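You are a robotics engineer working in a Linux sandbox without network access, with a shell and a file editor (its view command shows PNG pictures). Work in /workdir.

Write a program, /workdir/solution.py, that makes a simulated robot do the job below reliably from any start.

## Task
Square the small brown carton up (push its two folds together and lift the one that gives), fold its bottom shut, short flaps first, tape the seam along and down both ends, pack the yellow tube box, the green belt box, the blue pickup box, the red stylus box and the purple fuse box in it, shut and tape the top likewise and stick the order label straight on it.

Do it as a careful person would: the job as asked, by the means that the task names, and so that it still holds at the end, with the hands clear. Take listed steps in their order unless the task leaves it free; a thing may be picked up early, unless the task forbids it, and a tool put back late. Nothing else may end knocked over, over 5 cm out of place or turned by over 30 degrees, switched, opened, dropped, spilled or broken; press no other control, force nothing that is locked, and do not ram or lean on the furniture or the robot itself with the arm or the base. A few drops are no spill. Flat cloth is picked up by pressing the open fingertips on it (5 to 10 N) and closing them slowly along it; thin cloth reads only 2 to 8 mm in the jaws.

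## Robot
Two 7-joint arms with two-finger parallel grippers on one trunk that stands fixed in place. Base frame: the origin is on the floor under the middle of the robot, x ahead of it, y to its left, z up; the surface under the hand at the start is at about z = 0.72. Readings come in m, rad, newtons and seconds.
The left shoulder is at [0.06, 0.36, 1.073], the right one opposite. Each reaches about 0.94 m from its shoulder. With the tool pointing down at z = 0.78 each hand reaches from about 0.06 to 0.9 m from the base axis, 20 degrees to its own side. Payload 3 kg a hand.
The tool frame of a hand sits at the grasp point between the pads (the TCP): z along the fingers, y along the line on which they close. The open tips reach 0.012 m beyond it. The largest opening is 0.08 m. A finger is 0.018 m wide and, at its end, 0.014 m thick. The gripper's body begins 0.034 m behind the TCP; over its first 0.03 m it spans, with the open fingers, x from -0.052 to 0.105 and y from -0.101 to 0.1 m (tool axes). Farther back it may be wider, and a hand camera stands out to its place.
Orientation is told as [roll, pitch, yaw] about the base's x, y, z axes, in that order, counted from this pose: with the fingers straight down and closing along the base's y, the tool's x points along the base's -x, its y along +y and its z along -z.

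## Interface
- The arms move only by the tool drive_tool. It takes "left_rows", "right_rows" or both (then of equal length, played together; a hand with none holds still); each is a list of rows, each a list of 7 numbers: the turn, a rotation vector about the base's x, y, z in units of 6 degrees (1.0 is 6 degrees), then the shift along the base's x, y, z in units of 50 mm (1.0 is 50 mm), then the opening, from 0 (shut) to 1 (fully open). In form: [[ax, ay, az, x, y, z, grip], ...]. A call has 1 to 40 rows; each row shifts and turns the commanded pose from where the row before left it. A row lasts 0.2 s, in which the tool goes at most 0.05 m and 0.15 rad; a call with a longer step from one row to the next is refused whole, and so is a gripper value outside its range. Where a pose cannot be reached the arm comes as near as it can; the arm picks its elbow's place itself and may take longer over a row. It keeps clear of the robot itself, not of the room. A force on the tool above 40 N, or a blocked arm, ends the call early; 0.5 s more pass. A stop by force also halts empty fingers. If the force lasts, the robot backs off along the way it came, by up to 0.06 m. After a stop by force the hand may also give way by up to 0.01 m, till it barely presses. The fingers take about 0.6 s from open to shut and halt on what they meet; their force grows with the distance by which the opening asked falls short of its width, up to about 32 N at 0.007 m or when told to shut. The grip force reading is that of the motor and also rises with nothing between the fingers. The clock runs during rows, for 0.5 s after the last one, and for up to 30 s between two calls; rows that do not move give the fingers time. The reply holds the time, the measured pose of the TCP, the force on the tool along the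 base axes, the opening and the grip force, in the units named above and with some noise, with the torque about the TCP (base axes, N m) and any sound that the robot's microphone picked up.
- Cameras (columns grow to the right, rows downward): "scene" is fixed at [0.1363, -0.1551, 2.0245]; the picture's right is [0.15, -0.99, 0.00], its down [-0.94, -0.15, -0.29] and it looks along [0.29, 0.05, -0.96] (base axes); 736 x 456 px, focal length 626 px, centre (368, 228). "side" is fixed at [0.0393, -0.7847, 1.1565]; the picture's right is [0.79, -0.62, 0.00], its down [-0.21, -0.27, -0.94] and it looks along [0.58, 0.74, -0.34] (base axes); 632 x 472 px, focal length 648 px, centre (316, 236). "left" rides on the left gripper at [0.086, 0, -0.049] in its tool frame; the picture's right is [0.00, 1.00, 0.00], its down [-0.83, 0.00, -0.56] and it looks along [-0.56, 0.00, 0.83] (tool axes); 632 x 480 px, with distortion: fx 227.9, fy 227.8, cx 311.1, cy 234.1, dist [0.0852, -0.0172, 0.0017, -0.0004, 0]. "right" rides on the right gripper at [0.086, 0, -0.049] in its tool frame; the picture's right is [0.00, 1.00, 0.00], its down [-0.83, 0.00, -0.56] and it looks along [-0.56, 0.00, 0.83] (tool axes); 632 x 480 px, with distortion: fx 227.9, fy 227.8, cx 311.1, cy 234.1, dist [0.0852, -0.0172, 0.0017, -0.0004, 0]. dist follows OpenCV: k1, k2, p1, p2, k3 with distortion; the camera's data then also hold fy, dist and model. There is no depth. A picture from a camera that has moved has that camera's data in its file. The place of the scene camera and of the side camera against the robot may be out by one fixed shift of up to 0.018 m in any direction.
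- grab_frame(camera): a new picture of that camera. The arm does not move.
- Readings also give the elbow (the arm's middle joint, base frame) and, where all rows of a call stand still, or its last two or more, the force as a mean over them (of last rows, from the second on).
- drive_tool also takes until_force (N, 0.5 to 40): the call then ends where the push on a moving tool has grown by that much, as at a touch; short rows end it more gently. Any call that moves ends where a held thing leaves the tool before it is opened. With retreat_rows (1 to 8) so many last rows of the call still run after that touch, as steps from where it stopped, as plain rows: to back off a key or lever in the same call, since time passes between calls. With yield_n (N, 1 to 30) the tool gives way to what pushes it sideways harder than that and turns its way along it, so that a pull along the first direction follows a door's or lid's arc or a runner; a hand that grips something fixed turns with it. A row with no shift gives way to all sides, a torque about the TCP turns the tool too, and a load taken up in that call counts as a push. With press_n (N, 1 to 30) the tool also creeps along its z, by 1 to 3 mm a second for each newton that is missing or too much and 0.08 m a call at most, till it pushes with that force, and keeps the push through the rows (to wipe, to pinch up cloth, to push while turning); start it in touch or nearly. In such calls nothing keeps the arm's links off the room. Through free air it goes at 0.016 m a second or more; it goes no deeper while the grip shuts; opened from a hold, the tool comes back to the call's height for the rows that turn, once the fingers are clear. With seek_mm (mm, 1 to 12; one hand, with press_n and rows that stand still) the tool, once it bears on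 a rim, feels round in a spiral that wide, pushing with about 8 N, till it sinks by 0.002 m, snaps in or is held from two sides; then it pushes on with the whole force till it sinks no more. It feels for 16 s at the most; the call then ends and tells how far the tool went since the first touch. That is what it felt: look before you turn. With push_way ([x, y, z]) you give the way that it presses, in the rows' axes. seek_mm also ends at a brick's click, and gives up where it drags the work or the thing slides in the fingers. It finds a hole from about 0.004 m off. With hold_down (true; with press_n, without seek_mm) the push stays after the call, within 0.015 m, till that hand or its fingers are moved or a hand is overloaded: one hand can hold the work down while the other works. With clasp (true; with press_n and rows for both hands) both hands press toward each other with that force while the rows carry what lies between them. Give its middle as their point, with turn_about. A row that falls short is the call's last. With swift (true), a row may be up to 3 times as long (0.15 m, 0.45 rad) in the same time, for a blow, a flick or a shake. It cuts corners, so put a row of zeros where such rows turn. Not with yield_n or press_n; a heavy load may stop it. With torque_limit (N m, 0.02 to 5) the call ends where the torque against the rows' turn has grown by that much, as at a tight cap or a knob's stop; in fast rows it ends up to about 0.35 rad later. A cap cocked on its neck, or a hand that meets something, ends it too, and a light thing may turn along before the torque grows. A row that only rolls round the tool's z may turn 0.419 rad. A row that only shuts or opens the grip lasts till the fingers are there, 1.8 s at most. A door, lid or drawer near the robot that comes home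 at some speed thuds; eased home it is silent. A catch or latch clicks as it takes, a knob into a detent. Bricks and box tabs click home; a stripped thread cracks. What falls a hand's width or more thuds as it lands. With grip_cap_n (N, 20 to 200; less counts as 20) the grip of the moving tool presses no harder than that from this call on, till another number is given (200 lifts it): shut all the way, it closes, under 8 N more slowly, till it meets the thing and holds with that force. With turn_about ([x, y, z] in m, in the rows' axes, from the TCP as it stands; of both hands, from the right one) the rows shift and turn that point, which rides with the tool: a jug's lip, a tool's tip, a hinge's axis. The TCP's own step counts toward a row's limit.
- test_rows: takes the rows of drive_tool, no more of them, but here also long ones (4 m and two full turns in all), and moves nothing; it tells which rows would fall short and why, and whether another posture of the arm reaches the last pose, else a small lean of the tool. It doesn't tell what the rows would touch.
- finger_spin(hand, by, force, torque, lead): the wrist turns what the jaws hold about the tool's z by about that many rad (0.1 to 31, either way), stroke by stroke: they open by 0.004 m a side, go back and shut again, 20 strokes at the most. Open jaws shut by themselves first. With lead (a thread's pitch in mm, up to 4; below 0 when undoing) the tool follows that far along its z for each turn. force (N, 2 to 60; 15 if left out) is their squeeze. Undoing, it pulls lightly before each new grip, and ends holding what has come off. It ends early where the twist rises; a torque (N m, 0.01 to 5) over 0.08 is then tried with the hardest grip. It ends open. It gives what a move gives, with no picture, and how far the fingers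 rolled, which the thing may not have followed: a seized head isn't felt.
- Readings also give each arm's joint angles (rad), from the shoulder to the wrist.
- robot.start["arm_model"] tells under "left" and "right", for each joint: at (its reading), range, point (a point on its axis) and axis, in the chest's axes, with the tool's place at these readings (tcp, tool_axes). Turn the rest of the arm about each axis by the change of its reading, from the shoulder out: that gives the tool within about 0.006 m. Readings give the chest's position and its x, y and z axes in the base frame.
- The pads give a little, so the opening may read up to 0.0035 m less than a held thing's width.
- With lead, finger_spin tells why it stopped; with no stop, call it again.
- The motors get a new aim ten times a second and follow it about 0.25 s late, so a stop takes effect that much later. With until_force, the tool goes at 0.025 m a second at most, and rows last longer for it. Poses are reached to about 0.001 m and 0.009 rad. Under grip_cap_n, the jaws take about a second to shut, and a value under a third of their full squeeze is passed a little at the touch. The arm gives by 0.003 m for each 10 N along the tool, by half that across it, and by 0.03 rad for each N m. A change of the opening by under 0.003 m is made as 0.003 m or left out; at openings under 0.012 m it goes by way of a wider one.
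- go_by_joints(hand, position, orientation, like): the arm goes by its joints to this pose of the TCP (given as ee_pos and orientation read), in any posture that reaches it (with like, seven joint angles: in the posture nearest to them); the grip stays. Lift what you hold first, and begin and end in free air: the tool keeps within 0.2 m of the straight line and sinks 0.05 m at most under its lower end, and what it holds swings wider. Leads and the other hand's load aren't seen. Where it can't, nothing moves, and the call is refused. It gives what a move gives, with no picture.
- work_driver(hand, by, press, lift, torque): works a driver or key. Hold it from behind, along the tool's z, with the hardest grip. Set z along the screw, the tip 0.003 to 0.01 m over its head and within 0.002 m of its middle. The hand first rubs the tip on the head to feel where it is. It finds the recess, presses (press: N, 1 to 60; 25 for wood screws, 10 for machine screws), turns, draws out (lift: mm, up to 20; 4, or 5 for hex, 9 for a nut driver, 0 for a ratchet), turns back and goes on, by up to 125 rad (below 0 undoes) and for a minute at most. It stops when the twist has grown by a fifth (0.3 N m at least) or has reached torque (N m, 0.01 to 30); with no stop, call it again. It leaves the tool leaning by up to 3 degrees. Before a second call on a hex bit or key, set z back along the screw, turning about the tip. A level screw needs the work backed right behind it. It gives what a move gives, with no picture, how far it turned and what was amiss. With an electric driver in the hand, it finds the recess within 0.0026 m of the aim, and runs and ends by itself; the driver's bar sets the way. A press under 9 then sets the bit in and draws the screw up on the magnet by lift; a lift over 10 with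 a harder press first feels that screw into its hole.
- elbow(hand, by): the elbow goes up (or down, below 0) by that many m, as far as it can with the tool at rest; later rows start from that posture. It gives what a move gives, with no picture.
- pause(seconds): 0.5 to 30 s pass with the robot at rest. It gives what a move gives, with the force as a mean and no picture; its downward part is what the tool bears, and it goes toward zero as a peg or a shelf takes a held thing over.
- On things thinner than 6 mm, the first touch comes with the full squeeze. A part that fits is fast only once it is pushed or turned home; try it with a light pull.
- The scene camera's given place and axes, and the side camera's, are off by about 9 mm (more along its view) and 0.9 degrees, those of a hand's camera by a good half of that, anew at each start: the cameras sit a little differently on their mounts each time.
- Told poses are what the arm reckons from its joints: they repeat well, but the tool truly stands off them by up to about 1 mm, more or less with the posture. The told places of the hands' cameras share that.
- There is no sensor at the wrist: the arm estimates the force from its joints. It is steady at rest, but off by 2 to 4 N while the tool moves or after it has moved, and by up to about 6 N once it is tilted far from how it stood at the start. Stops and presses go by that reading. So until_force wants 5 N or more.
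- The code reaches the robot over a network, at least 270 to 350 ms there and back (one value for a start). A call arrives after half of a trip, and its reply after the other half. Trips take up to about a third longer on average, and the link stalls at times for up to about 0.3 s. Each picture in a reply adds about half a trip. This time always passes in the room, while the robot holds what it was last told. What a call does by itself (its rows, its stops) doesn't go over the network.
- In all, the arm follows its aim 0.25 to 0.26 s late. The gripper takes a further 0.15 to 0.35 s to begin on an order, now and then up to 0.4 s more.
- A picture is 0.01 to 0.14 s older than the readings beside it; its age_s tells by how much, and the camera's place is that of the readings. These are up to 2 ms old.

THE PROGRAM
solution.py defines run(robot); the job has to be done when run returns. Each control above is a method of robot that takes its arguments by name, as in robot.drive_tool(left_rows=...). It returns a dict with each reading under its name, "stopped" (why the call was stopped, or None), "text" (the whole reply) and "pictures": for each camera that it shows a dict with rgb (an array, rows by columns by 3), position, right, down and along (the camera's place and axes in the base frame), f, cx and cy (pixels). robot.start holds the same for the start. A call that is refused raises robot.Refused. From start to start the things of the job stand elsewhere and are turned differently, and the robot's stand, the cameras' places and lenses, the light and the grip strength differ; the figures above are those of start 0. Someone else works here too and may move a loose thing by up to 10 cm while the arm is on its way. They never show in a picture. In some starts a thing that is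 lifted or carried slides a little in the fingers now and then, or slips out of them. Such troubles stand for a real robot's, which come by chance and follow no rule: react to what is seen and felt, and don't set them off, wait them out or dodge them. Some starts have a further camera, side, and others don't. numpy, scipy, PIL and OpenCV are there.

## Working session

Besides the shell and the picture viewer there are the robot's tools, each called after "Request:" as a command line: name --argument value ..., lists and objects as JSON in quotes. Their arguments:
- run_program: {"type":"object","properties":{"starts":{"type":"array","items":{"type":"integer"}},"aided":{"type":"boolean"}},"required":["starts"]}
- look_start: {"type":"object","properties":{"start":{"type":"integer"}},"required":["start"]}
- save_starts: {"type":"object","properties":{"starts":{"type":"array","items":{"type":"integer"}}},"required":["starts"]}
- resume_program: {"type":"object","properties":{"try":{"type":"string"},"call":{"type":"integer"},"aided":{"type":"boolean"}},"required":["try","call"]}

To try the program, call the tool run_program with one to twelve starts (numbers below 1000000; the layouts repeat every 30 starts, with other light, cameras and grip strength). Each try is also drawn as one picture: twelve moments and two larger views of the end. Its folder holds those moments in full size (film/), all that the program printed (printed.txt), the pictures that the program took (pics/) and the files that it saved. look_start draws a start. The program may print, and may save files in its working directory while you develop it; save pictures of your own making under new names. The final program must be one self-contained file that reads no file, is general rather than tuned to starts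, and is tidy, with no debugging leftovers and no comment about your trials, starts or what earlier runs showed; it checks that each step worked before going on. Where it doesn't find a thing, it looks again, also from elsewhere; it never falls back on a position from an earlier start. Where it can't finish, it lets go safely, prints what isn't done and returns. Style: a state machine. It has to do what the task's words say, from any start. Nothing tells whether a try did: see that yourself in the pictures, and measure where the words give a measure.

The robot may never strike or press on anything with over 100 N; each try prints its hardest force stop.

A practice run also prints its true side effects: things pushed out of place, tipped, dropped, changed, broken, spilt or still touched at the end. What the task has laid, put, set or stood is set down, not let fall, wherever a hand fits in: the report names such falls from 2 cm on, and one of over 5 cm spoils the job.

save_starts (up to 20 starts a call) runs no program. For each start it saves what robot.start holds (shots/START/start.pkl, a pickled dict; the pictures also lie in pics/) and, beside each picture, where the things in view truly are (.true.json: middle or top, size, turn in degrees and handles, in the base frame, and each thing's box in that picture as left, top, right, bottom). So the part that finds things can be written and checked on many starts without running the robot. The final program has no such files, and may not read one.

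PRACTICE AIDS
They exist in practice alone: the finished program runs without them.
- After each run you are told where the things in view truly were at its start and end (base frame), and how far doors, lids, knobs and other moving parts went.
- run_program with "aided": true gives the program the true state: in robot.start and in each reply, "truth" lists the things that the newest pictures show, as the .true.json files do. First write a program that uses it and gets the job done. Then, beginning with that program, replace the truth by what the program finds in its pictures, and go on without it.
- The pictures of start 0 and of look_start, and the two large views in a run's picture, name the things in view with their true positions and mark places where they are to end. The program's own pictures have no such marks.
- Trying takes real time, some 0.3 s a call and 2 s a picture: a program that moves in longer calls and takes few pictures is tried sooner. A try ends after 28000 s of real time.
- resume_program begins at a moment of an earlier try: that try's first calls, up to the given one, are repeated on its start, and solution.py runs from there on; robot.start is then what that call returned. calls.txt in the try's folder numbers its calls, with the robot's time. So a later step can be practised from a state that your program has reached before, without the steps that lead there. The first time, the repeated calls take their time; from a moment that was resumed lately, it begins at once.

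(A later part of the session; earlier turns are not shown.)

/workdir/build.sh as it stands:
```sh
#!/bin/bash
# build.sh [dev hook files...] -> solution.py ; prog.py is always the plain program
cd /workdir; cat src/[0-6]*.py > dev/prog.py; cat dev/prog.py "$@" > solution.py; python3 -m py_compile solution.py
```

```bash
cd /workdir; sed -n 420,813p src/60_job.py
```

```text
        steep, *lowering = gun_lifting(home)[::-1]
        down = gun_grasp(home)
        path = [steep.at_height(1.0).but(speed=FAST) + X * 0.02]
        if (now.p - beside.p) @ self.carton.left > 0.05:
            path = [now.at_height(beside.p[2] + 0.03).but(speed=SLOW), beside] + path
        laying = [steep + Z * 0.012, steep.but(speed=GENTLE), *lowering,
                  down.but(opening=SHUT, speed=GENTLE, wait=0.2), down, down + Z * 0.2]
        with suppress(OutOfReach):
            arms.move(right=path)
        if not arms.reaches("right", laying):
            arms.unwind("right", path[-1])
        arms.move(right=laying)
        self.gun_slide = None
        arms.travel(right=Pose(home.p + vec(-0.04, 0.04, 0.28), downward(-X)))

    def stow_gun(self):
        """Make sure that the gun lies in its place."""
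        gun, home = self.search_gun(), self.gun_home
        off = np.linalg.norm(gun.p - home.p)
        if off < 0.02 and np.linalg.norm(rotvec(gun.R @ home.R.T)) < 0.2:
            self.done.add(STOW_GUN)
        else:
            self.take_gun()
            self.return_gun()
        return self.next_step()

    def tape(self):
        """Run the gun up the far end, along the seam and down the near end, and cut the tape.

        On the near end the roller's push pries the jaws apart, so the grip sets how hard it can
        be: hard enough to lay tape, but not to shove the carton. A weak grip gets better leverage
        from a flatter handle, and a strong one is eased.
        """
        arms, carton = self.arms, self.carton

        def at(*place, **how):
            return gun_pose(carton, self.gun_slide, *place, **how)

        for leeway in (0.003, 0.003, 0.01, 0.01):
            self.take_gun()
            arms.lift_elbow("right", 1.25)      # keeps the wrist off the leaflet
            arms.move(right=[at(-0.135, 0.04, 97, speed=FAST, wait=0.2)])
            slide = self.eyes.find_gun_slide()
            if slide is not None and slide[0] < leeway and abs(slide[2]) < 2 * leeway:
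                self.gun_slide = slide
                arms.hold_down(15)
                arms.move(right=[at(-0.127, -0.03, 97, speed=0.12),
                                 at(-0.12, -0.064, 97, speed=SLOW),
                                 at(0.008 - END_WALL, -0.064, 97, speed=0.03),
                                 at(0.026 - END_WALL, -0.006, 97, speed=0.06),
                                 at(-0.105, 0.018, 97)])
                if "rip" in arms.heard:
                    break
            self.return_gun()
        else:
            raise Trouble("the tape does not catch")
        arms.move(right=[at(-0.088, 0.018, 88), at(-0.085, 0.009, 87, speed=GENTLE),
                         at(-0.05, 0.009, 86)])
        pin = arms.aim["left"].but(opening=OPEN)
        arms.move([pin + Z * 0.05])
        arms.settle("left")
        arms.move([pin + Z * 0.07 + carton.left * 0.14, side_pin(carton, 0.05) + carton.left * 0.04,
                   None, side_pin(carton, 0.01, speed=SLOW),
                   side_pin(carton, -0.005, speed=GENTLE)],
                  [None, None, at(0.04, 0.0085, 85, speed=SLOW)])
        arms.hold_down(24)
        arms.move(right=[at(0.097, 0.008, 82), at(0.112, 0.009, 72),
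                         at(0.124, 0.006, 52, speed=SLOW),
                         at(0.122, -0.003, 30, speed=SLOW, wait=0.2)])
        grip = arms.reading["right_grasp_force"]
        speed = np.interp(grip, [24, TAPING_GRIP], [0.14, 0.07])
        for slope in (*range(round(np.interp(grip, [22, TAPING_GRIP], [18, 30])), 29, 3), 30):
            stroke = [at(0.122, -0.003, slope), at(END_WALL - 0.006, -0.004, slope, speed=0.03),
                      at(END_WALL - 0.012 - slope * 0.0004, -0.052, slope, speed=speed, wait=0.2)]
            if slope == 30 or arms.reaches("right", stroke):
                break
        arms.move(right=stroke + [at(0.112, -0.048, 40), at(0.122, -0.05, 55)],
                  grip_cap_n=TAPING_GRIP)
        self.strips[carton.posture] += 1
        arms.move(right=[at(0.16, -0.035, 55, speed=0.15), at(0.16, 0.1, 80, speed=0.15)],
                  grip_cap_n=FULL_GRIP)
        arms.move([side_pin(carton, 0.06) + carton.left * 0.03], [None, self.gun_beside()])
        arms.travel(lookout(carton, 1, 0.2))
        self.return_gun()
        return "inspect_tape"

    def inspect_tape(self):
        """Look at the seam and at both ends."""
        carton = self.carton
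        poses = []
        for side in (1, -1):
            way = unit(carton.left * 0.6 - carton.near) * side
            poses.append(Pose(carton.point(0, 0, 0.14) + way * 0.15, downward(way), OPEN))
        self.arms.travel(*poses)
        views = self.eyes.look(*HANDS)
        self.see_carton(views)
        self.arms.travel(lookout(carton, 1), lookout(carton, -1))
        if min(self.carton.flaps[2:]) > FOLDED:
            if self.eyes.taped(views, replace(self.carton, flaps=ALL_SHUT)):
                self.done.add(TAPE_TOP if carton.posture == "upright" else TAPE_BOTTOM)
            elif self.strips[carton.posture] < 3:
                print("The tape is not complete; laying another strip.")
                return "pin"
            self.inspected.add(carton.posture)
        return self.next_step()

    # Boxes

    def obstacles(self, but, carton=None):
        others = [box for name, box in self.boxes.items() if box and name != but]
        return furniture(self.board) + (carton or self.carton).panels() + others

    def in_the_way(self, box):
        """Whether a box lies where the carton or the hands around it have to go."""
        if self.carton.posture == "lying" and self.carton.skew > SQUARE:
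            if min(clearance(pose, [box]) for pose in opening_paths(self.carton)[0]) < 0.001:
                return True
        edge = max(0.235, self.workplace("upright").y - self.board.p[1] + 0.15)
        return ((box.corners() - self.board.p) @ self.board.R[:, 1]).min() < edge

    def crowded(self):
        """Whether a box that is still to be packed is in the way, or may be."""
        return any(box is None or self.in_the_way(box) for box in self.boxes.values())

    def search_box(self, name):
        """Look over the board till a box is found, and note where others have got to."""
        self.visits["search"] += 1
        z = 0.26 + 0.02 * (self.visits["search"] * 2 % 3)       # not from the same place as before
        for x, y in ((-0.06, 0.26), (0.05, 0.38), (-0.16, 0.38), (0.0, 0.1), (-0.12, -0.05)):
            views = []
            for aside in (0.0, 0.08):
                self.arms.travel(Pose(self.board.point(x, y + aside, z), downward(-X), OPEN))
                views += self.eyes.look("left")
            for other, known in self.boxes.items():
                seen = self.eyes.find_box(views, other, self.board)
                if seen and (known is None or np.linalg.norm(seen.p - known.p) > 0.025):
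                    self.boxes[other] = seen
            if self.boxes[name]:
                return self.boxes[name]
        raise Trouble(f"the {name} is not in sight")

    def hover(self, name, grips):
        """Go above a box with the best of some grips that the arm can take, and look at it again.

        Returns that grip, or None if there is none.
        """
        views = []
        for _ in range(3):
            box = self.boxes[name] or self.search_box(name)
            for grip in ranked(grips(box), box, self.obstacles(name))[:12]:
                pose = grip.pose(box)
                above = pose.back(0.09)
                path = [above.at_height(max(above.p[2], 0.95)), above]
                if self.arms.reaches("left", path + [pose]):
                    break
            else:
                return None
            self.arms.move(path)
            self.arms.settle("left")
            views = views[-1:] + self.eyes.look("left")
            seen = self.eyes.find_box(views, name, self.board, box)
            self.boxes[name] = seen
            if (seen and np.abs(seen.corners() - box.corners()).max() < 0.012
                    and clearance(grip.pose(seen), self.obstacles(name)) > 0):
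                return grip
            self.arms.move(path[:1])
        raise Trouble(f"the {name} is not where it was seen")

    def pick(self, name, grip):
        """Take the box under the left hand and lift it."""
        arms, box = self.arms, self.boxes[name]
        pose = grip.pose(box)
        arms.move([pose.back(0.03)])
        self.boxes[name] = None
        if arms.move([pose.but(speed=GENTLE)], until_force=8):
            raise Trouble(f"the fingers met something at the {name}")
        arms.move([pose.but(opening=SHUT, wait=0.4)], grip_cap_n=LIGHT_GRIP)
        if abs(arms.width("left") - grip.width(box)) > 0.006:
            raise Trouble(f"the {name} is not between the fingers")
        self.box_origin = Pose(pose.p, pose.R)
        arms.move([(self.box_origin + Z * 0.03).but(speed=SLOW), self.box_origin.at_height(0.93)])

    def put(self, pose):
        """Set the box in the left hand down, and rise from it."""
        arms = self.arms
        arms.move([(pose + Z * 0.02).but(speed=0.15)])
        arms.move([pose.but(speed=GENTLE)], until_force=7)
        self.box_origin = None
        free = arms.aim["left"].but(opening=arms.width("left") + 0.01)
        arms.move([free.but(wait=0.2), free.back(0.03).but(speed=SLOW),
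                   free.back(0.03).at_height(0.96)], grip_cap_n=FULL_GRIP)

    def return_box(self):
        """Set the box in the left hand down where it was taken, if there is one."""
        if self.box_origin and self.arms.holds("left"):
            self.arms.move([self.arms.aim["left"].at_height(0.94), self.box_origin.at_height(0.94)])
            self.put(self.box_origin)

    def parking(self, name, box, grip):
        """Free places beside the work for a held box, as it would lie there, the best first."""
        later = replace(self.workplace("upright"), flaps=(0, 0, -80, -80))
        obstacles = self.obstacles(name) + later.panels()
        level, item = replace(grip, roll=0.0, yaw=0.0), ITEMS[name]
        places = []
        for x, y, yaw in itertools.product(np.linspace(-0.11, 0.115, 6), (0.3, 0.34, 0.46, 0.52),
                                           (0, -90, 180)):
            floor = self.board.point(x, y, 0 if y < BOARD_SIZE[1] / 2 else TABLE_TOP - BOARD_TOP)
            spot = resting(floor, rot(Z, yaw - 90 * grip.quarter_turns + 180) @ turn(grip.lean),
                           box.size)
            gap = min(block.distance(spot.p) for block in obstacles[2:]) - max(box.size) / 2
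            if gap < 0.012 or self.in_the_way(spot):
                continue
            cost = effort(level.pose(spot), obstacles)
            later_grips = packing_grips(spot, item) if item.lies_flat(box) else [level]
            if cost is not None and ranked(later_grips, spot, obstacles):
                places.append((cost + np.linalg.norm(spot.p - box.p) - min(gap, 0.035) * 40, spot))
        return [(spot, level.pose(spot)) for _, spot in sorted(places, key=FIRST)]

    def draw_box(self, name):
        """Draw a box that the hand cannot take nearer, with the fingertips on its top."""
        arms, box = self.arms, self.boxes[name]
        self.boxes[name] = None
        way = azimuth(bearing(LEFT_SHOULDER - box.p))
        if arms.aim["left"].p[2] < 0.94:
            arms.move([arms.aim["left"].at_height(0.95)])
        for touch in drawing_touches(box, way, self.obstacles(name))[:20]:
            path = [touch + Z * 0.12 + way * 0.06, touch + Z * 0.015]
            if arms.reaches("left", path + [touch - Z * 0.006]):
                break
        else:
            raise Trouble(f"there is no way to take the {name}")
        arms.move(path)
        arms.move([(touch - Z * 0.006).but(speed=0.01)], until_force=6)
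        pressed = arms.aim["left"].but(opening=SHUT, speed=GENTLE) - Z * 0.002
        arms.move([pressed, pressed + way * 0.035, pressed + way * 0.035 + Z * 0.01,
                   path[0] + way * 0.05])

    def shift_box(self, name, grip):
        """Move the box under the hand to a place where it is out of the way and easy to take."""
        box = self.boxes[name]
        places = self.parking(name, box, grip) if grip else []
        for spot, pose in places:
            taking = grip.pose(box)
            path = [taking, taking.at_height(0.93), pose.at_height(0.93), pose]
            if self.arms.reaches("left", path):
                break
        else:
            return self.draw_box(name)
        self.pick(name, grip)
        pose = (pose + Z * 0.001).but(opening=None)
        self.arms.move([pose.at_height(0.93)])
        self.put(pose)
        self.boxes[name] = None if any(grip.lean) else spot

    def clear(self):
        """Move the boxes out of the space that the work needs."""
        self.arms.move(right=[lookout(self.carton, -1, 0.3).but(R=downward(-X))])
        for name, box in list(self.boxes.items()):
            if self.in_the_way(box or self.search_box(name)):
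                self.shift_box(name, self.hover(name, moving_grips))
        return "assess"

    def pack(self):
        """Put the next box in its place in the carton."""
        arms = self.arms
        name = next(iter(self.boxes))
        item = ITEMS[name]
        if np.linalg.norm(arms.aim["right"].p - lookout(self.carton, -1, 0.25).p) > 0.03:
            arms.move(right=[lookout(self.carton, -1, 0.25)])
        if self.boxes[name] is None and self.lies_inside(name):     # it slipped into the carton
            return self.count_packed(name)
        grip = self.hover(name, lambda box: (
            packing_grips if item.lies_flat(box) else turning_grips)(box, item))
        if grip is None or any(grip.lean):
            grip = grip or self.hover(name, moving_grips)
            box = self.boxes[name]
            if grip is None and min(part.distance(box.p) for part in self.carton.panels()) < 0.08:
                return "raise_flaps"
            self.shift_box(name, grip)
            return "pack"

        def place(carton):
            reach = packing_reach(item)
            z = BOARD_TOP + 2 * CARD + item.base + item.size[2] + 0.001 - grip.depth + FINGER_TIP
            pose = Pose(carton.point(item.left, reach), downward(carton.near * -np.sign(reach)))
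            return pose.at_height(max(z, carton.rim - 0.031))

        self.pick(name, grip)
        arms.move([place(self.carton).at_height(0.94)])
        arms.settle("left")
        self.see_carton(self.eyes.look(*HANDS), flaps_known=True)
        self.put(place(self.carton))
        arms.settle("left")
        if not (self.eyes.shows_inside(self.eyes.look("left"), self.carton, name)
                or self.lies_inside(name)):
            raise Trouble(f"the {name} is not in the carton")
        return self.count_packed(name)

    def lies_inside(self, name):
        """Look into the carton for a box, from the near end and from the side."""
        for way in (self.carton.near, self.carton.left):
            self.arms.travel(Pose(self.carton.point(0, 0, 0.16) - way * 0.05, downward(way), OPEN))
            if self.eyes.shows_inside(self.eyes.look("left"), self.carton, name):
                return True
        return False

    def count_packed(self, name):
        del self.boxes[name]
        if self.boxes:
            return "pack"
        self.done.add(PACK)
        return "assess"

    # Label

    def label(self):
        """Lay the label beside the seam with the right hand, and pin its free end with the left."""
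        arms, carton = self.arms, self.carton
        left, near = carton.left, carton.near
        for x, z, camera_side in ((-0.02, 0.24, -Y), (0.03, 0.2, -X)):
            arms.travel(right=Pose(self.board.point(x, -0.208, z), downward(camera_side), OPEN))
            label = self.eyes.find_label(self.eyes.look("right"), self.board)
            if label:
                break
        else:
            return "press_label"        # it has left the feeder, so it may lie on the carton
        middle, way = carton.point(0.036, 0, 0.002), azimuth(min(carton.yaw - 45, 72))
        pin = tip(middle - near * 0.028, downward(way, 35), SHUT, x=FINGER_EDGE)
        arms.travel(pin + way * 0.12 + Z * 0.12, elbow_swing=1.0)
        grasp = tip(label.point(-0.033, 0, 0.001), label.R @ rot(Y, 50) @ frame(X, -Y), 0.032)
        shut = grasp.but(opening=SHUT, speed=0.01)
        arms.move(right=[grasp.back(0.06) + Z * 0.05, grasp.back(0.03).but(speed=SLOW),
                         grasp.but(speed=0.05, wait=0.2)])
        peeling = ((0, 0), (0.005, 0.01), (0.0055, 0.013), (0.006, 0.016), (0.007, 0.019),
                   (0.008, 0.026))      # with a rest at each place, as glue lets go slowly
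        arms.move(right=[(shut + vec(x, 0, z)).but(wait=0.4) for x, z in peeling])
        s, c = sincos(50)
        R = frame(-near * c - Z * s, -left)

        def laying(angle, up=0.0, **how):
            sine, cosine = sincos(angle)
            return tip(middle - near * 0.045 + 0.06 * (near * cosine + Z * sine)
                       + 0.019 * (near * c + Z * s) + Z * up, R, **how)

        arms.move([None, None, None, pin + way * 0.07 + Z * 0.07],
                  [(shut + vec(0.01, 0, 0.035)).but(speed=0.06),
                   (shut + vec(-0.05, 0, 0.12)).but(speed=0.15),
                   laying(55, 0.05), laying(55, 0.008)])
        laid = laying(2, speed=0.06, wait=0.2)
        arms.move([None] * 5 + [(pin + way * 0.005 + Z * 0.012).but(speed=SLOW, wait=0.2),
                                (pin - Z * 0.004).but(speed=GENTLE, wait=0.2)],
                  [laying(angle, speed=0.06) for angle in (55, 40, 25, 12)] + [laid])
        free = laid.but(opening=0.01, speed=0.02, wait=0.4)
        arms.move(right=[free] + [free + near * d + Z * 0.002 for d in (0.006, 0.012, 0.025)]
                  + [(free + near * 0.04 + Z * 0.02).but(speed=0.06, wait=0),
                     (free + near * 0.04 + Z * 0.15 - left * 0.2).but(speed=FAST, wait=0)])
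        arms.move([(pin + Z * 0.025).but(speed=SLOW), pin + Z * 0.08])
        arms.travel(lookout(carton, 1))
        with suppress(OutOfReach):      # on a straight way the right wrist would reach its stops
            arms.unwind("right", lookout(carton, -1))
        return "press_label"

    def see_label(self):
        """The label where it lies on the carton."""
        for distance, up in ((0.15, 0.0), (0.13, 0.05), (0.2, 0.0)):
            self.arms.travel(*(lookout(self.carton, side, distance) + Z * up for side in (1, -1)))
            views = self.eyes.look(*HANDS)
            self.see_carton(views, flaps_known=True)
            label = self.eyes.find_laid_label(views, self.carton)
            if label:
                return label
        raise Trouble("the label is not on the carton")

    def press_label(self):
        """Press the label on at three spots along its middle."""
        label, path = self.see_label(), []
        for along in (-0.03, 0.0, 0.03):
            press = tip(label.point(along, 0, -0.001), downward(self.carton.left), SHUT)
            path += [press + Z * 0.02, (press + Z * 0.008).but(speed=SLOW),
                     (press - Z * 0.003).but(speed=0.012, wait=0.4),
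                     (press + Z * 0.02).but(speed=SLOW)]
        self.arms.move(right=[lookout(self.carton, -1, 0.25)])
        self.arms.move([path[0] + Z * 0.04, *path, path[-1] + Z * 0.08])
        return "inspect_label"

    def inspect_label(self):
        """See that the label lies on the carton, in line with its edges."""
        if abs(wrap(bearing(self.see_label().R[:, 0]) - self.carton.yaw, 90)) < 8:
            self.done.add(STICK_LABEL)
        return "finished"


def run(robot):
    Job(robot).run("survey")
```

```bash
cd /workdir; cat src/00_head.py src/10_arms.py
```

```text
"""Erect, pack, tape and label a small carton with two arms.

The job is a state machine. After each action both hand cameras look at the carton, a model of it
is fitted to the pictures, and what is seen decides the next state. The usual way through is:

    survey, clear, square, stand,
    fold_short, fold_long, inspect_flaps, tape, inspect_tape, stow_gun,     (the bottom)
    tip_over, set_upright, spread, pack,
    fold_short, fold_long, inspect_flaps, tape, inspect_tape, stow_gun,     (the top)
    label, press_label, inspect_label

Lengths are in metres, angles in degrees, and places in the robot's base frame unless told
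otherwise.
"""
import functools
import itertools
import math
from collections import Counter
from contextlib import suppress
from dataclasses import dataclass, replace
from operator import itemgetter

import cv2
import numpy as np
from scipy.spatial.transform import Rotation

HANDS = ("left", "right")
X, Y, Z = np.eye(3)
TABLE_TOP, BOARD_TOP = 0.72, 0.73
FIRST = itemgetter(0)


# ------------------------------------------------------------------------------------ geometry

def vec(*values):
    return np.array(values, float)


def unit(v):
    return v / np.linalg.norm(v)


def sincos(angle):
    return math.sin(math.radians(angle)), math.cos(math.radians(angle))


def azimuth(angle):
    """The level unit vector at this angle from the base's x axis."""
    s, c = sincos(angle)
    return vec(c, s, 0)


def bearing(v):
    """The angle of a vector about the vertical."""
    return math.degrees(math.atan2(v[1], v[0]))


def wrap(angle, period=360):
    return (angle + period / 2) % period - period / 2


def turn(rotvec):
    """The matrix of a rotation vector in radians."""
    return cv2.Rodrigues(np.asarray(rotvec, float))[0]


def rot(axis, angle):
    return turn(unit(axis) * math.radians(angle))


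def rotvec(R):
    return Rotation.from_matrix(R).as_rotvec()


def frame(z, x):
    """Right-handed axes with this z, and with x as near as can be to the one given."""
    z = unit(z)
    x = unit(x - z * (x @ z))
    return np.column_stack([x, np.cross(z, x), z])


def ramp(value, low, high):
    return np.clip((value - low) / (high - low), 0, 1)


CORNERS = np.array(list(itertools.product((-1, 1), repeat=3)), float)


@functools.lru_cache(maxsize=None)
def cuboid_edges(size):
    """Spots along the edges of a cuboid, each with its tangent and the normals of its two faces."""
    spots = []
    for k, s, t in itertools.product(range(3), (-1, 1), (-1, 1)):
        along, first, second = np.roll(np.eye(3), -k, axis=0) * vec(1, s, t)[:, None]
        count = min(40, int(size[k] / 0.005))
        spots += [((first + second + along * share) * size / 2, along, first, second)
                  for share in np.linspace(-1, 1, count + 2)[1:-1]]
    return np.array(spots)


@dataclass
class Block:
    """A cuboid, or just a frame: middle, axes (as columns) and edge lengths."""
    p: np.ndarray
    R: np.ndarray
    size: np.ndarray = None

    def point(self, x, y, z):
        return self.p + self.R @ vec(x, y, z)

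    def part(self, middle, size):
        return Block(self.point(*middle), self.R, vec(*size))

    def upright(self):
        """The same cuboid, with the axis that points up the most as its z."""
        order = np.roll((0, 1, 2), 2 - np.argmax(np.abs(self.R[2])))
        way = np.sign(self.R[2, order[2]])
        return Block(self.p, self.R[:, order] * vec(1, way, way), self.size[order])

    def corners(self):
        return self.p + (CORNERS * self.size / 2) @ self.R.T

    def edges(self):
        spots = cuboid_edges(tuple(self.size)) @ self.R.T
        spots[:, 0] += self.p
        return spots

    def distance(self, points):
        """Distance of each point from the surface, negative inside."""
        d = np.abs((points - self.p) @ self.R) - self.size / 2
        return np.linalg.norm(np.maximum(d, 0), axis=-1) + np.minimum(d.max(axis=-1), 0)

    def entry(self, eye, points):
        """Where rays from an eye enter the block: 1 at their points, infinite if they miss it."""
        start, way = (eye - self.p) @ self.R, (points - eye) @ self.R + 1e-12
        near, far = (-self.size / 2 - start) / way, (self.size / 2 - start) / way
        enter, leave = np.minimum(near, far).max(axis=-1), np.maximum(near, far).min(axis=-1)
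        return np.where((0 < enter) & (enter < leave), enter, np.inf)


class Disc(Block):
    """A flat round face in its frame's x-y plane, as wide as its block."""

    def edges(self):
        spokes = [azimuth(angle) for angle in range(0, 360, 6)]
        spots = np.array([(out * self.size[0] / 2, np.cross(Z, out), Z + out / 99, out / 99 - Z)
                          for out in spokes]) @ self.R.T
        spots[:, 0] += self.p
        return spots

    def entry(self, eye, points):
        return np.full(len(points), np.inf)


# ---------------------------------------------------------------------------------------- arms

OPEN, SHUT = 0.08, 0.0
FAST, SLOW, GENTLE = 0.24, 0.1, 0.02    # tool speeds in m/s
LIGHT_GRIP, TAPING_GRIP, FULL_GRIP = 20, 30, 200    # limits of the squeeze in newtons
FINGER_TIP = 0.012                      # beyond the grasp point
FINGER_EDGE = 0.009                     # half a finger's width
ROW_TIME, ROW_TURN, ROWS_PER_CALL = 0.2, 0.145, 40
PLAIN_POSTURE = [0.0, 0.0, 0.0, 2.2, 0.0, 0.9, 0.0]
ELBOW_AHEAD = [1.2, 0.6, 0.2, 2.1, -1.6, 1.3, 0.8]      # for the left hand pointing forward


class Trouble(Exception):
    """A step did not go as it should."""


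class OutOfReach(Trouble):
    """An arm could not follow its path."""


@dataclass
class Pose:
    """An aim for one hand, the speed to it, and the time to stay there."""
    p: np.ndarray
    R: np.ndarray
    opening: float = None
    speed: float = FAST
    wait: float = 0.0

    def __add__(self, shift):
        return replace(self, p=self.p + shift)

    def __sub__(self, shift):
        return replace(self, p=self.p - shift)

    def but(self, **changes):
        return replace(self, **changes)

    def back(self, distance):
        """The pose drawn back along the fingers."""
        return self - self.R[:, 2] * distance

    def at_height(self, z):
        return self + Z * (z - self.p[2])


def tip(point, R, opening=None, x=0.0, y=0.0, **how):
    """The pose that puts the spot (x, y) of the fingertips' plane on a point."""
    return Pose(point - R @ vec(x, y, FINGER_TIP), R, opening, **how)


def downward(camera_side, lean=0):
    """Axes of a hand that points down and leans toward the side on which its camera is."""
    s, c = sincos(lean)
    return frame(-Z * c - camera_side * s, camera_side)


def heading(hand, R):
    """The turn of a hand about the vertical, counted the way its wrist can go."""
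    middle = -60 if hand == "left" else 60
    return middle + wrap(bearing(-R[:, 0]) - middle)


class Arms:
    """Drives the hands through lists of poses and keeps the latest readings."""

    def __init__(self, robot):
        self.robot = robot
        self.reading = dict(robot.start)
        self.aim = {}
        self.heard = ""         # the sounds during the last move
        for hand in HANDS:
            self.aim[hand] = self.pose(hand).but(opening=self.width(hand))

    def pose(self, hand):
        R = Rotation.from_euler("xyz", self.reading[hand + "_orientation"]).as_matrix()
        return Pose(vec(*self.reading[hand + "_ee_pos"]), R @ downward(-X))

    def width(self, hand):
        return self.reading[hand + "_gripper_width"]

    def force(self, hand):
        return vec(*self.reading[hand + "_wrist_force"])

    def holds(self, hand):
        """Whether a hand that was told to shut has something between its fingers."""
        return self.aim[hand].opening == SHUT and self.width(hand) > 0.0015

    def settle(self, *hands):
        """Count the next rows from the measured pose; only for hands that touch nothing."""
        for hand in hands:
            self.aim[hand] = self.pose(hand).but(opening=self.aim[hand].opening)

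    def move(self, left=None, right=None, **options):
        """Play the paths side by side; None in a path keeps that hand where it is.

        Returns True if a touch asked for by until_force ended the move.
        """
        paths = {hand: path for hand, path in zip(HANDS, (left, right)) if path}
        rows, goal = self._rows(paths)
        self.heard = ""
        for first in range(0, len(rows[next(iter(paths))]), ROWS_PER_CALL):
            last = first + ROWS_PER_CALL
            part = {hand + "_rows": rows[hand][first:last] for hand in paths}
            reply = self._call(self.robot.drive_tool, **part, **options)
            missed = "out of reach" in reply["text"] and any(
                np.linalg.norm(self.aim[hand].p + np.sum(rows[hand][:last], axis=0)[3:6] * 0.05
                               - self.pose(hand).p) > 0.008 for hand in paths)
            if reply["stopped"] or missed:
                for hand in paths:
                    squeezing = self.reading[hand + "_grasp_force"] > 5
                    self.aim[hand].opening = SHUT if squeezing else self.width(hand)
                self.settle(*paths)
                if "until_force" in options and "as was asked" in str(reply["stopped"]):
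                    return True
                raise Trouble(reply["stopped"]) if reply["stopped"] else OutOfReach(
                    "a pose was out of reach")
        self.aim.update(goal)
        return False

    def travel(self, left=None, right=None, elbow_swing=0.35):
        """Take empty hands through free air, and leave their arms in a plain posture."""
        poses = {hand: pose for hand, pose in zip(HANDS, (left, right)) if pose}
        with suppress(OutOfReach):
            self.move(**{hand: [pose] for hand, pose in poses.items()})
        for hand, pose in poses.items():
            joints = self.reading[hand + "_joint angles"]
            wound = abs(joints[2]) > elbow_swing or abs(joints[4]) > 1.5 or joints[5] < 0.1
            if wound or np.linalg.norm(self.pose(hand).p - pose.p) > 0.01:
                try:
                    self.unwind(hand, pose)
                except OutOfReach:      # too cramped here: do it in the open space at the side
                    aside = vec(0.5, 0.4 if hand == "left" else -0.4, 1.1)
                    with suppress(OutOfReach):
                        self.move(**{hand: [Pose(aside, self.aim[hand].R)]})
                    self.unwind(hand, Pose(aside, downward(-X)))
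                    self.move(**{hand: [pose]})
        self.settle(*poses)

    def hold_down(self, force):
        """Let the left hand press down on what it touches, till it is moved again."""
        self.move([self.aim["left"].but(wait=0.8)], press_n=force, push_way=[0, 0, -1],
                  hold_down=True)

    def reaches(self, hand, path):
        """Whether the hand can follow a path from where it is."""
        rows = self._rows({hand: path})[0][hand][:ROWS_PER_CALL]
        try:
            return "every row is in reach" in self.robot.test_rows(**{hand + "_rows": rows})["text"]
        except self.robot.Refused:
            return False

    def unwind(self, hand, pose, like=PLAIN_POSTURE):
        """Go through free air to a pose, with the joints as near as can be to given angles."""
        angles = Rotation.from_matrix(pose.R @ downward(-X).T).as_euler("xyz")
        reply = self._call(self.robot.go_by_joints, hand=hand, position=pose.p.tolist(),
                           orientation=angles.tolist(), like=like)
        self.settle(hand)
        if reply["stopped"]:
            raise Trouble(reply["stopped"])

    def lift_elbow(self, hand, height):
        """Swing an elbow up to a height, as far as it goes, while the hand stays where it is."""
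        by = height - self.reading[hand + "_elbow"][2]
        if by > 0.03:
            with suppress(OutOfReach):
                self._call(self.robot.elbow, hand=hand, by=by)

    def _call(self, control, **arguments):
        try:
            reply = control(**arguments)
        except self.robot.Refused as refusal:
            raise OutOfReach(f"a move was refused: {refusal}") from refusal
        self.reading.update(reply)
        self.heard += "".join(line for line in reply["text"].splitlines()
                              if line.startswith("heard"))
        return reply

    def _rows(self, paths):
        """The rows for some paths, and the aims at which they end."""
        now = {hand: self.aim[hand] for hand in paths}
        rows = {hand: [] for hand in paths}
        for goals in itertools.zip_longest(*paths.values()):
            legs = {hand: Leg(hand, now[hand], goal or now[hand].but(wait=0))
                    for hand, goal in zip(paths, goals)}
            count = max(leg.count for leg in legs.values())
            still = round(max(leg.goal.wait for leg in legs.values()) / ROW_TIME)
            for hand, leg in legs.items():
                rows[hand] += leg.rows(count, still)
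                now[hand] = leg.goal.but(speed=FAST, wait=0)
        return rows, now


class Leg:
    """The straight way of one hand from a pose to the next."""

    def __init__(self, hand, start, goal):
        self.start = start
        self.goal = goal if goal.opening is not None else goal.but(opening=start.opening)
        self.shift = goal.p - start.p
        self.swing = np.zeros(3)
        if max(start.R[2, 2], goal.R[2, 2]) < -0.7:
            swing = heading(hand, goal.R) - heading(hand, start.R)
            if abs(swing) > 120:        # the shortest turn may be one that the wrist cannot make
                self.swing = Z * math.radians(swing)
        self.rest = rotvec(turn(-self.swing) @ goal.R @ start.R.T)
        angle = np.linalg.norm(self.swing + self.rest)
        self.count = max(1, math.ceil(np.linalg.norm(self.shift) / (goal.speed * ROW_TIME) - 1e-6),
                         math.ceil(angle / ROW_TURN))

    def rows(self, count, still):
        grip = float(np.clip(self.goal.opening / OPEN, 0, 1))
        turned = [turn(self.swing * f) @ turn(self.rest * f) for f in np.linspace(0, 1, count + 1)]
        shift = (self.shift / count / 0.05).tolist()
        rows = [(np.degrees(rotvec(b @ a.T)) / 6).round(9).tolist() + shift + [grip]
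                for a, b in zip(turned, turned[1:])]
        return rows + [[0.0] * 6 + [grip]] * still
```

```bash
cd /workdir; ./build.sh; cmp solution.py dev/prog.py && echo plain; grep -nE "truth|open\(|pickle|imwrite|debug|TODO" solution.py; wc -l solution.py; python3 -m pyflakes solution.py 2>&1 | head
```

```text
plain
2265 solution.py
python3.13: No module named pyflakes
```

Request:
run_program --starts '[6000,6001,6002,6003,6004,6005,6006,6007,6008,6009,6010,6011]'

```text
start 6000: the program ran to its end; ended at 659 s after 250 calls; force stops 0; side effects: none; picture: runs/112_start6000/film.png
truly, at the start (base frame, m): small brown carton middle [0.528, -0.084, 0.732], turned -90.0 degrees; yellow tube box middle [0.679, 0.102, 0.747], turned -90.0 degrees; small brown carton inside top [0.491, -0.084, 0.801], turned -90.0 degrees; green belt box middle [0.599, 0.103, 0.741], turned -90.0 degrees; blue pickup box middle [0.514, 0.148, 0.747], turned -90.0 degrees; red stylus box middle [0.513, 0.068, 0.743], turned -90.0 degrees; purple fuse box middle [0.434, 0.104, 0.741], turned -90.0 degrees; order label middle [0.614, -0.41, 0.805], turned -90.0 degrees; label feeder middle [0.652, -0.41, 0.767], turned -90.0 degrees; small brown carton back top flap middle [0.604, -0.22, 0.74], turned to 0.0 degrees (shut 90.0, open 0.0); small brown carton back wall middle [0.527, -0.219, 0.74], turned to 178.0 degrees (shut 90.0, open 0.0); packing job board middle [0.552, -0.202, 0.725], turned -90.0 degrees; carton leaflet middle [0.833, -0.2, 0.853], turned -90.0 degrees; small brown carton back bottom flap middle [0.449, -0.219, 0.74], turned to 0.0 degrees (shut 90.0, open 0.0); red tape gun middle [0.552, -0.537, 0.759], turned 180.0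 degrees; small brown carton front top flap middle [0.605, -0.085, 0.732], turned to 0.0 degrees (shut 90.0, open 0.0)
truly, at the end (base frame, m): small brown carton middle [0.522, -0.185, 0.775], turned -158.0 degrees; yellow tube box middle [0.535, -0.098, 0.754], turned 22.0 degrees; small brown carton inside top [0.496, -0.121, 0.738], turned -158.0 degrees; green belt box middle [0.535, -0.097, 0.782], turned 22.0 degrees; blue pickup box middle [0.436, -0.141, 0.754], turned -159.0 degrees; red stylus box middle [0.484, -0.139, 0.746], turned 112.0 degrees; purple fuse box middle [0.437, -0.14, 0.782], turned -158.0 degrees; order label middle [0.48, -0.089, 0.82], turned -68.0 degrees; small brown carton front top flap middle [0.509, -0.153, 0.818], turned to 90.3 degrees (shut 90.0, open 0.0); small brown carton back top flap middle [0.477, -0.091, 0.818], turned to 90.3 degrees (shut 90.0, open 0.0); small brown carton back wall middle [0.465, -0.059, 0.775], turned to 92.9 degrees (shut 90.0, open 0.0); small brown carton left top flap middle [0.557, -0.098, 0.814], turned to 90.0 degrees (shut 90.0, open 0.0); small brown carton right top flap middle [0.43, -0.146, 0.814], turned to 90.0 degrees (shut 90.0, open 0.0); packing job board middle [0.552, -0.202, 0.725], turned -90.0 degrees; small brown carton left wall middle [0.588, -0.084, 0.775], turned to 87.1 degrees (shut 90.0, open 0.0); small brown carton right wall middle [0.399, -0.16, 0.775], turned to 87.1 degrees (shut 90.0, open 0.0)
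truly, parts that move: small brown carton back top flap turns from 90 (shut) to 0 (open) degrees: 0 at the start, -99.8 to 90.3 on the way, 90.3 at the end; small brown carton back wall turns from 90 (shut) to 0 (open) degrees: 178 at the start, 89.5 to 178 on the way, 92.9 at the end; small brown carton back bottom flap turns from 90 (shut) to 0 (open) degrees: 0 at the start, -1.5 to 90.3 on the way, 90 at the end; small brown carton front top flap turns from 90 (shut) to 0 (open) degrees: 0 at the start, -100.2 to 90.4 on the way, 90.3 at the end; small brown carton left bottom flap turns from 90 (shut) to 0 (open) degrees: 0 at the start, 0 to 90.5 on the way, 89.7 at the end; small brown carton left wall turns from 90 (shut) to 0 (open) degrees: 2 at the start, 2 to 90.5 on the way, 87.1 at the end; small brown carton left top flap turns from 90 (shut) to 0 (open) degrees: 0 at the start, 0 to 90 on the way, 90 at the end; small brown carton front bottom flap turns from 90 (shut) to 0 (open) degrees: 0 at the start, 0 to 90.4 on the way, 90 at the end
The carton is packed, taped and labelled.

start 6001: the program ran to its end; ended at 756 s after 313 calls; force stops 0; side effects: none; picture: runs/112_start6001/film.png
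truly, at the start (base frame, m): small brown carton middle [0.635, 0.118, 0.732], turned -90.0 degrees; yellow tube box middle [0.857, 0.286, 0.742], turned 63.0 degrees; small brown carton inside top [0.598, 0.117, 0.801], turned -90.0 degrees; green belt box middle [0.705, 0.305, 0.741], turned -90.0 degrees; blue pickup box middle [0.538, 0.398, 0.745], turned 97.0 degrees; red stylus box middle [0.62, 0.27, 0.743], turned -90.0 degrees; purple fuse box middle [0.562, 0.3, 0.741], turned -116.0 degrees; order label middle [0.723, -0.208, 0.805], turned -90.0 degrees; small brown carton back bottom flap middle [0.557, -0.017, 0.74], turned to 0.0 degrees (shut 90.0, open 0.0); small brown carton right bottom flap middle [0.561, -0.05, 0.734], turned to -0.0 degrees (shut 90.0, open 0.0); small brown carton back wall middle [0.635, -0.017, 0.74], turned to 178.0 degrees (shut 90.0, open 0.0); small brown carton right wall middle [0.635, -0.05, 0.734], turned to 2.0 degrees (shut 90.0, open 0.0); packing job board middle [0.66, 0.0, 0.725], turned -90.0 degrees; small brown carton front bottom flap middle [0.557, 0.118, 0.732], turned to 0.0 degrees (shut 90.0, open 0.0); small brown carton back top flap middle [0.713, -0.017, 0.74], turned to 0.0 degrees (shut 90.0, open 0.0); small brown carton left bottom flap middle [0.561, 0.15, 0.738], turned to 0.0 degrees (shut 90.0, open 0.0)
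truly, at the end (base frame, m): small brown carton middle [0.608, -0.049, 0.775], turned -179.0 degrees; yellow tube box middle [0.651, 0.029, 0.754], turned -179.0 degrees; small brown carton inside top [0.606, 0.02, 0.738], turned -179.0 degrees; green belt box middle [0.652, 0.029, 0.782], turned 1.0 degrees; blue pickup box middle [0.546, 0.023, 0.754], turned 1.0 degrees; red stylus box middle [0.589, 0.007, 0.746], turned 91.0 degrees; purple fuse box middle [0.546, 0.024, 0.782], turned 1.0 degrees; order label middle [0.603, 0.056, 0.82], turned -89.0 degrees; small brown carton front top flap middle [0.607, -0.015, 0.818], turned to 90.3 degrees (shut 90.0, open 0.0); small brown carton back top flap middle [0.599, 0.054, 0.818], turned to 90.3 degrees (shut 90.0, open 0.0); small brown carton back wall middle [0.598, 0.089, 0.775], turned to 92.8 degrees (shut 90.0, open 0.0); small brown carton left top flap middle [0.67, 0.02, 0.814], turned to 90.0 degrees (shut 90.0, open 0.0); small brown carton right top flap middle [0.536, 0.02, 0.814], turned to 90.0 degrees (shut 90.0, open 0.0); small brown carton left wall middle [0.705, 0.022, 0.775], turned to 87.2 degrees (shut 90.0, open 0.0); small brown carton right wall middle [0.501, 0.017, 0.775], turned to 87.2 degrees (shut 90.0, open 0.0); label feeder middle [0.762, -0.208, 0.767], turned -90.0 degrees
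truly, parts that move: small brown carton back bottom flap turns from 90 (shut) to 0 (open) degrees: 0 at the start, -1.5 to 90.3 on the way, 90 at the end; small brown carton right bottom flap turns from 90 (shut) to 0 (open) degrees: -0 at the start, -0 to 90.6 on the way, 89.7 at the end; small brown carton back wall turns from 90 (shut) to 0 (open) degrees: 178 at the start, 89.7 to 178 on the way, 92.8 at the end; small brown carton right wall turns from 90 (shut) to 0 (open) degrees: 2 at the start, 2 to 90.3 on the way, 87.2 at the end; small brown carton front bottom flap turns from 90 (shut) to 0 (open) degrees: 0 at the start, 0 to 90.4 on the way, 90 at the end; small brown carton back top flap turns from 90 (shut) to 0 (open) degrees: 0 at the start, -100.6 to 90.3 on the way, 90.3 at the end; small brown carton left bottom flap turns from 90 (shut) to 0 (open) degrees: 0 at the start, 0 to 90.1 on the way, 89.7 at the end; small brown carton left wall turns from 90 (shut) to 0 (open) degrees: 2 at the start, 2 to 90.3 on the way, 87.2 at the end
In 'pack': stopped in row 4 (left hand): the held thing left the tool; the commanded pose is now the measured one
In 'pack': stopped in row 4 (left hand): the held thing left the tool; the commanded pose is now the measured one
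The carton is packed, taped and labelled.

start 6002: the program ran to its end; ended at 712 s after 296 calls; force stops 0; side effects: none; picture: runs/112_start6002/film.png
truly, at the start (base frame, m): small brown carton middle [0.635, 0.068, 0.732], turned -90.0 degrees; yellow tube box middle [0.785, 0.255, 0.747], turned -90.0 degrees; small brown carton inside top [0.598, 0.067, 0.801], turned -90.0 degrees; green belt box middle [0.705, 0.255, 0.741], turned -90.0 degrees; blue pickup box middle [0.698, 0.353, 0.744], turned -65.0 degrees; red stylus box middle [0.774, 0.062, 0.743], turned -176.0 degrees; purple fuse box middle [0.539, 0.242, 0.741], turned -132.0 degrees; order label middle [0.723, -0.258, 0.805], turned -90.0 degrees; small brown carton back bottom flap middle [0.557, -0.067, 0.74], turned to 0.0 degrees (shut 90.0, open 0.0); small brown carton right bottom flap middle [0.561, -0.1, 0.734], turned to -0.0 degrees (shut 90.0, open 0.0); small brown carton back wall middle [0.635, -0.067, 0.74], turned to 178.0 degrees (shut 90.0, open 0.0); small brown carton front bottom flap middle [0.557, 0.068, 0.732], turned to 0.0 degrees (shut 90.0, open 0.0); small brown carton left bottom flap middle [0.561, 0.1, 0.738], turned to 0.0 degrees (shut 90.0, open 0.0); packing job board middle [0.66, -0.05, 0.725], turned -90.0 degrees; small brown carton back top flap middle [0.713, -0.067, 0.74], turned to 0.0 degrees (shut 90.0, open 0.0); small brown carton left wall middle [0.635, 0.1, 0.738], turned to 2.0 degrees (shut 90.0, open 0.0)
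truly, at the end (base frame, m): small brown carton middle [0.614, -0.101, 0.775], turned -180.0 degrees; yellow tube box middle [0.659, -0.024, 0.754], turned 0.0 degrees; small brown carton inside top [0.614, -0.032, 0.738], turned -180.0 degrees; green belt box middle [0.659, -0.023, 0.782], turned 0.0 degrees; blue pickup box middle [0.554, -0.029, 0.754], turned 179.0 degrees; red stylus box middle [0.599, -0.045, 0.746], turned -90.0 degrees; purple fuse box middle [0.555, -0.027, 0.782], turned 180.0 degrees; order label middle [0.61, 0.002, 0.82], turned -90.0 degrees; small brown carton back top flap middle [0.607, 0.003, 0.818], turned to 90.3 degrees (shut 90.0, open 0.0); small brown carton front top flap middle [0.614, -0.067, 0.818], turned to 90.3 degrees (shut 90.0, open 0.0); small brown carton back wall middle [0.607, 0.037, 0.775], turned to 92.8 degrees (shut 90.0, open 0.0); small brown carton left top flap middle [0.678, -0.033, 0.814], turned to 89.9 degrees (shut 90.0, open 0.0); small brown carton right top flap middle [0.543, -0.031, 0.814], turned to 89.9 degrees (shut 90.0, open 0.0); small brown carton left wall middle [0.713, -0.031, 0.775], turned to 87.2 degrees (shut 90.0, open 0.0); small brown carton right wall middle [0.509, -0.033, 0.775], turned to 87.2 degrees (shut 90.0, open 0.0); label feeder middle [0.761, -0.258, 0.767], turned -90.0 degrees
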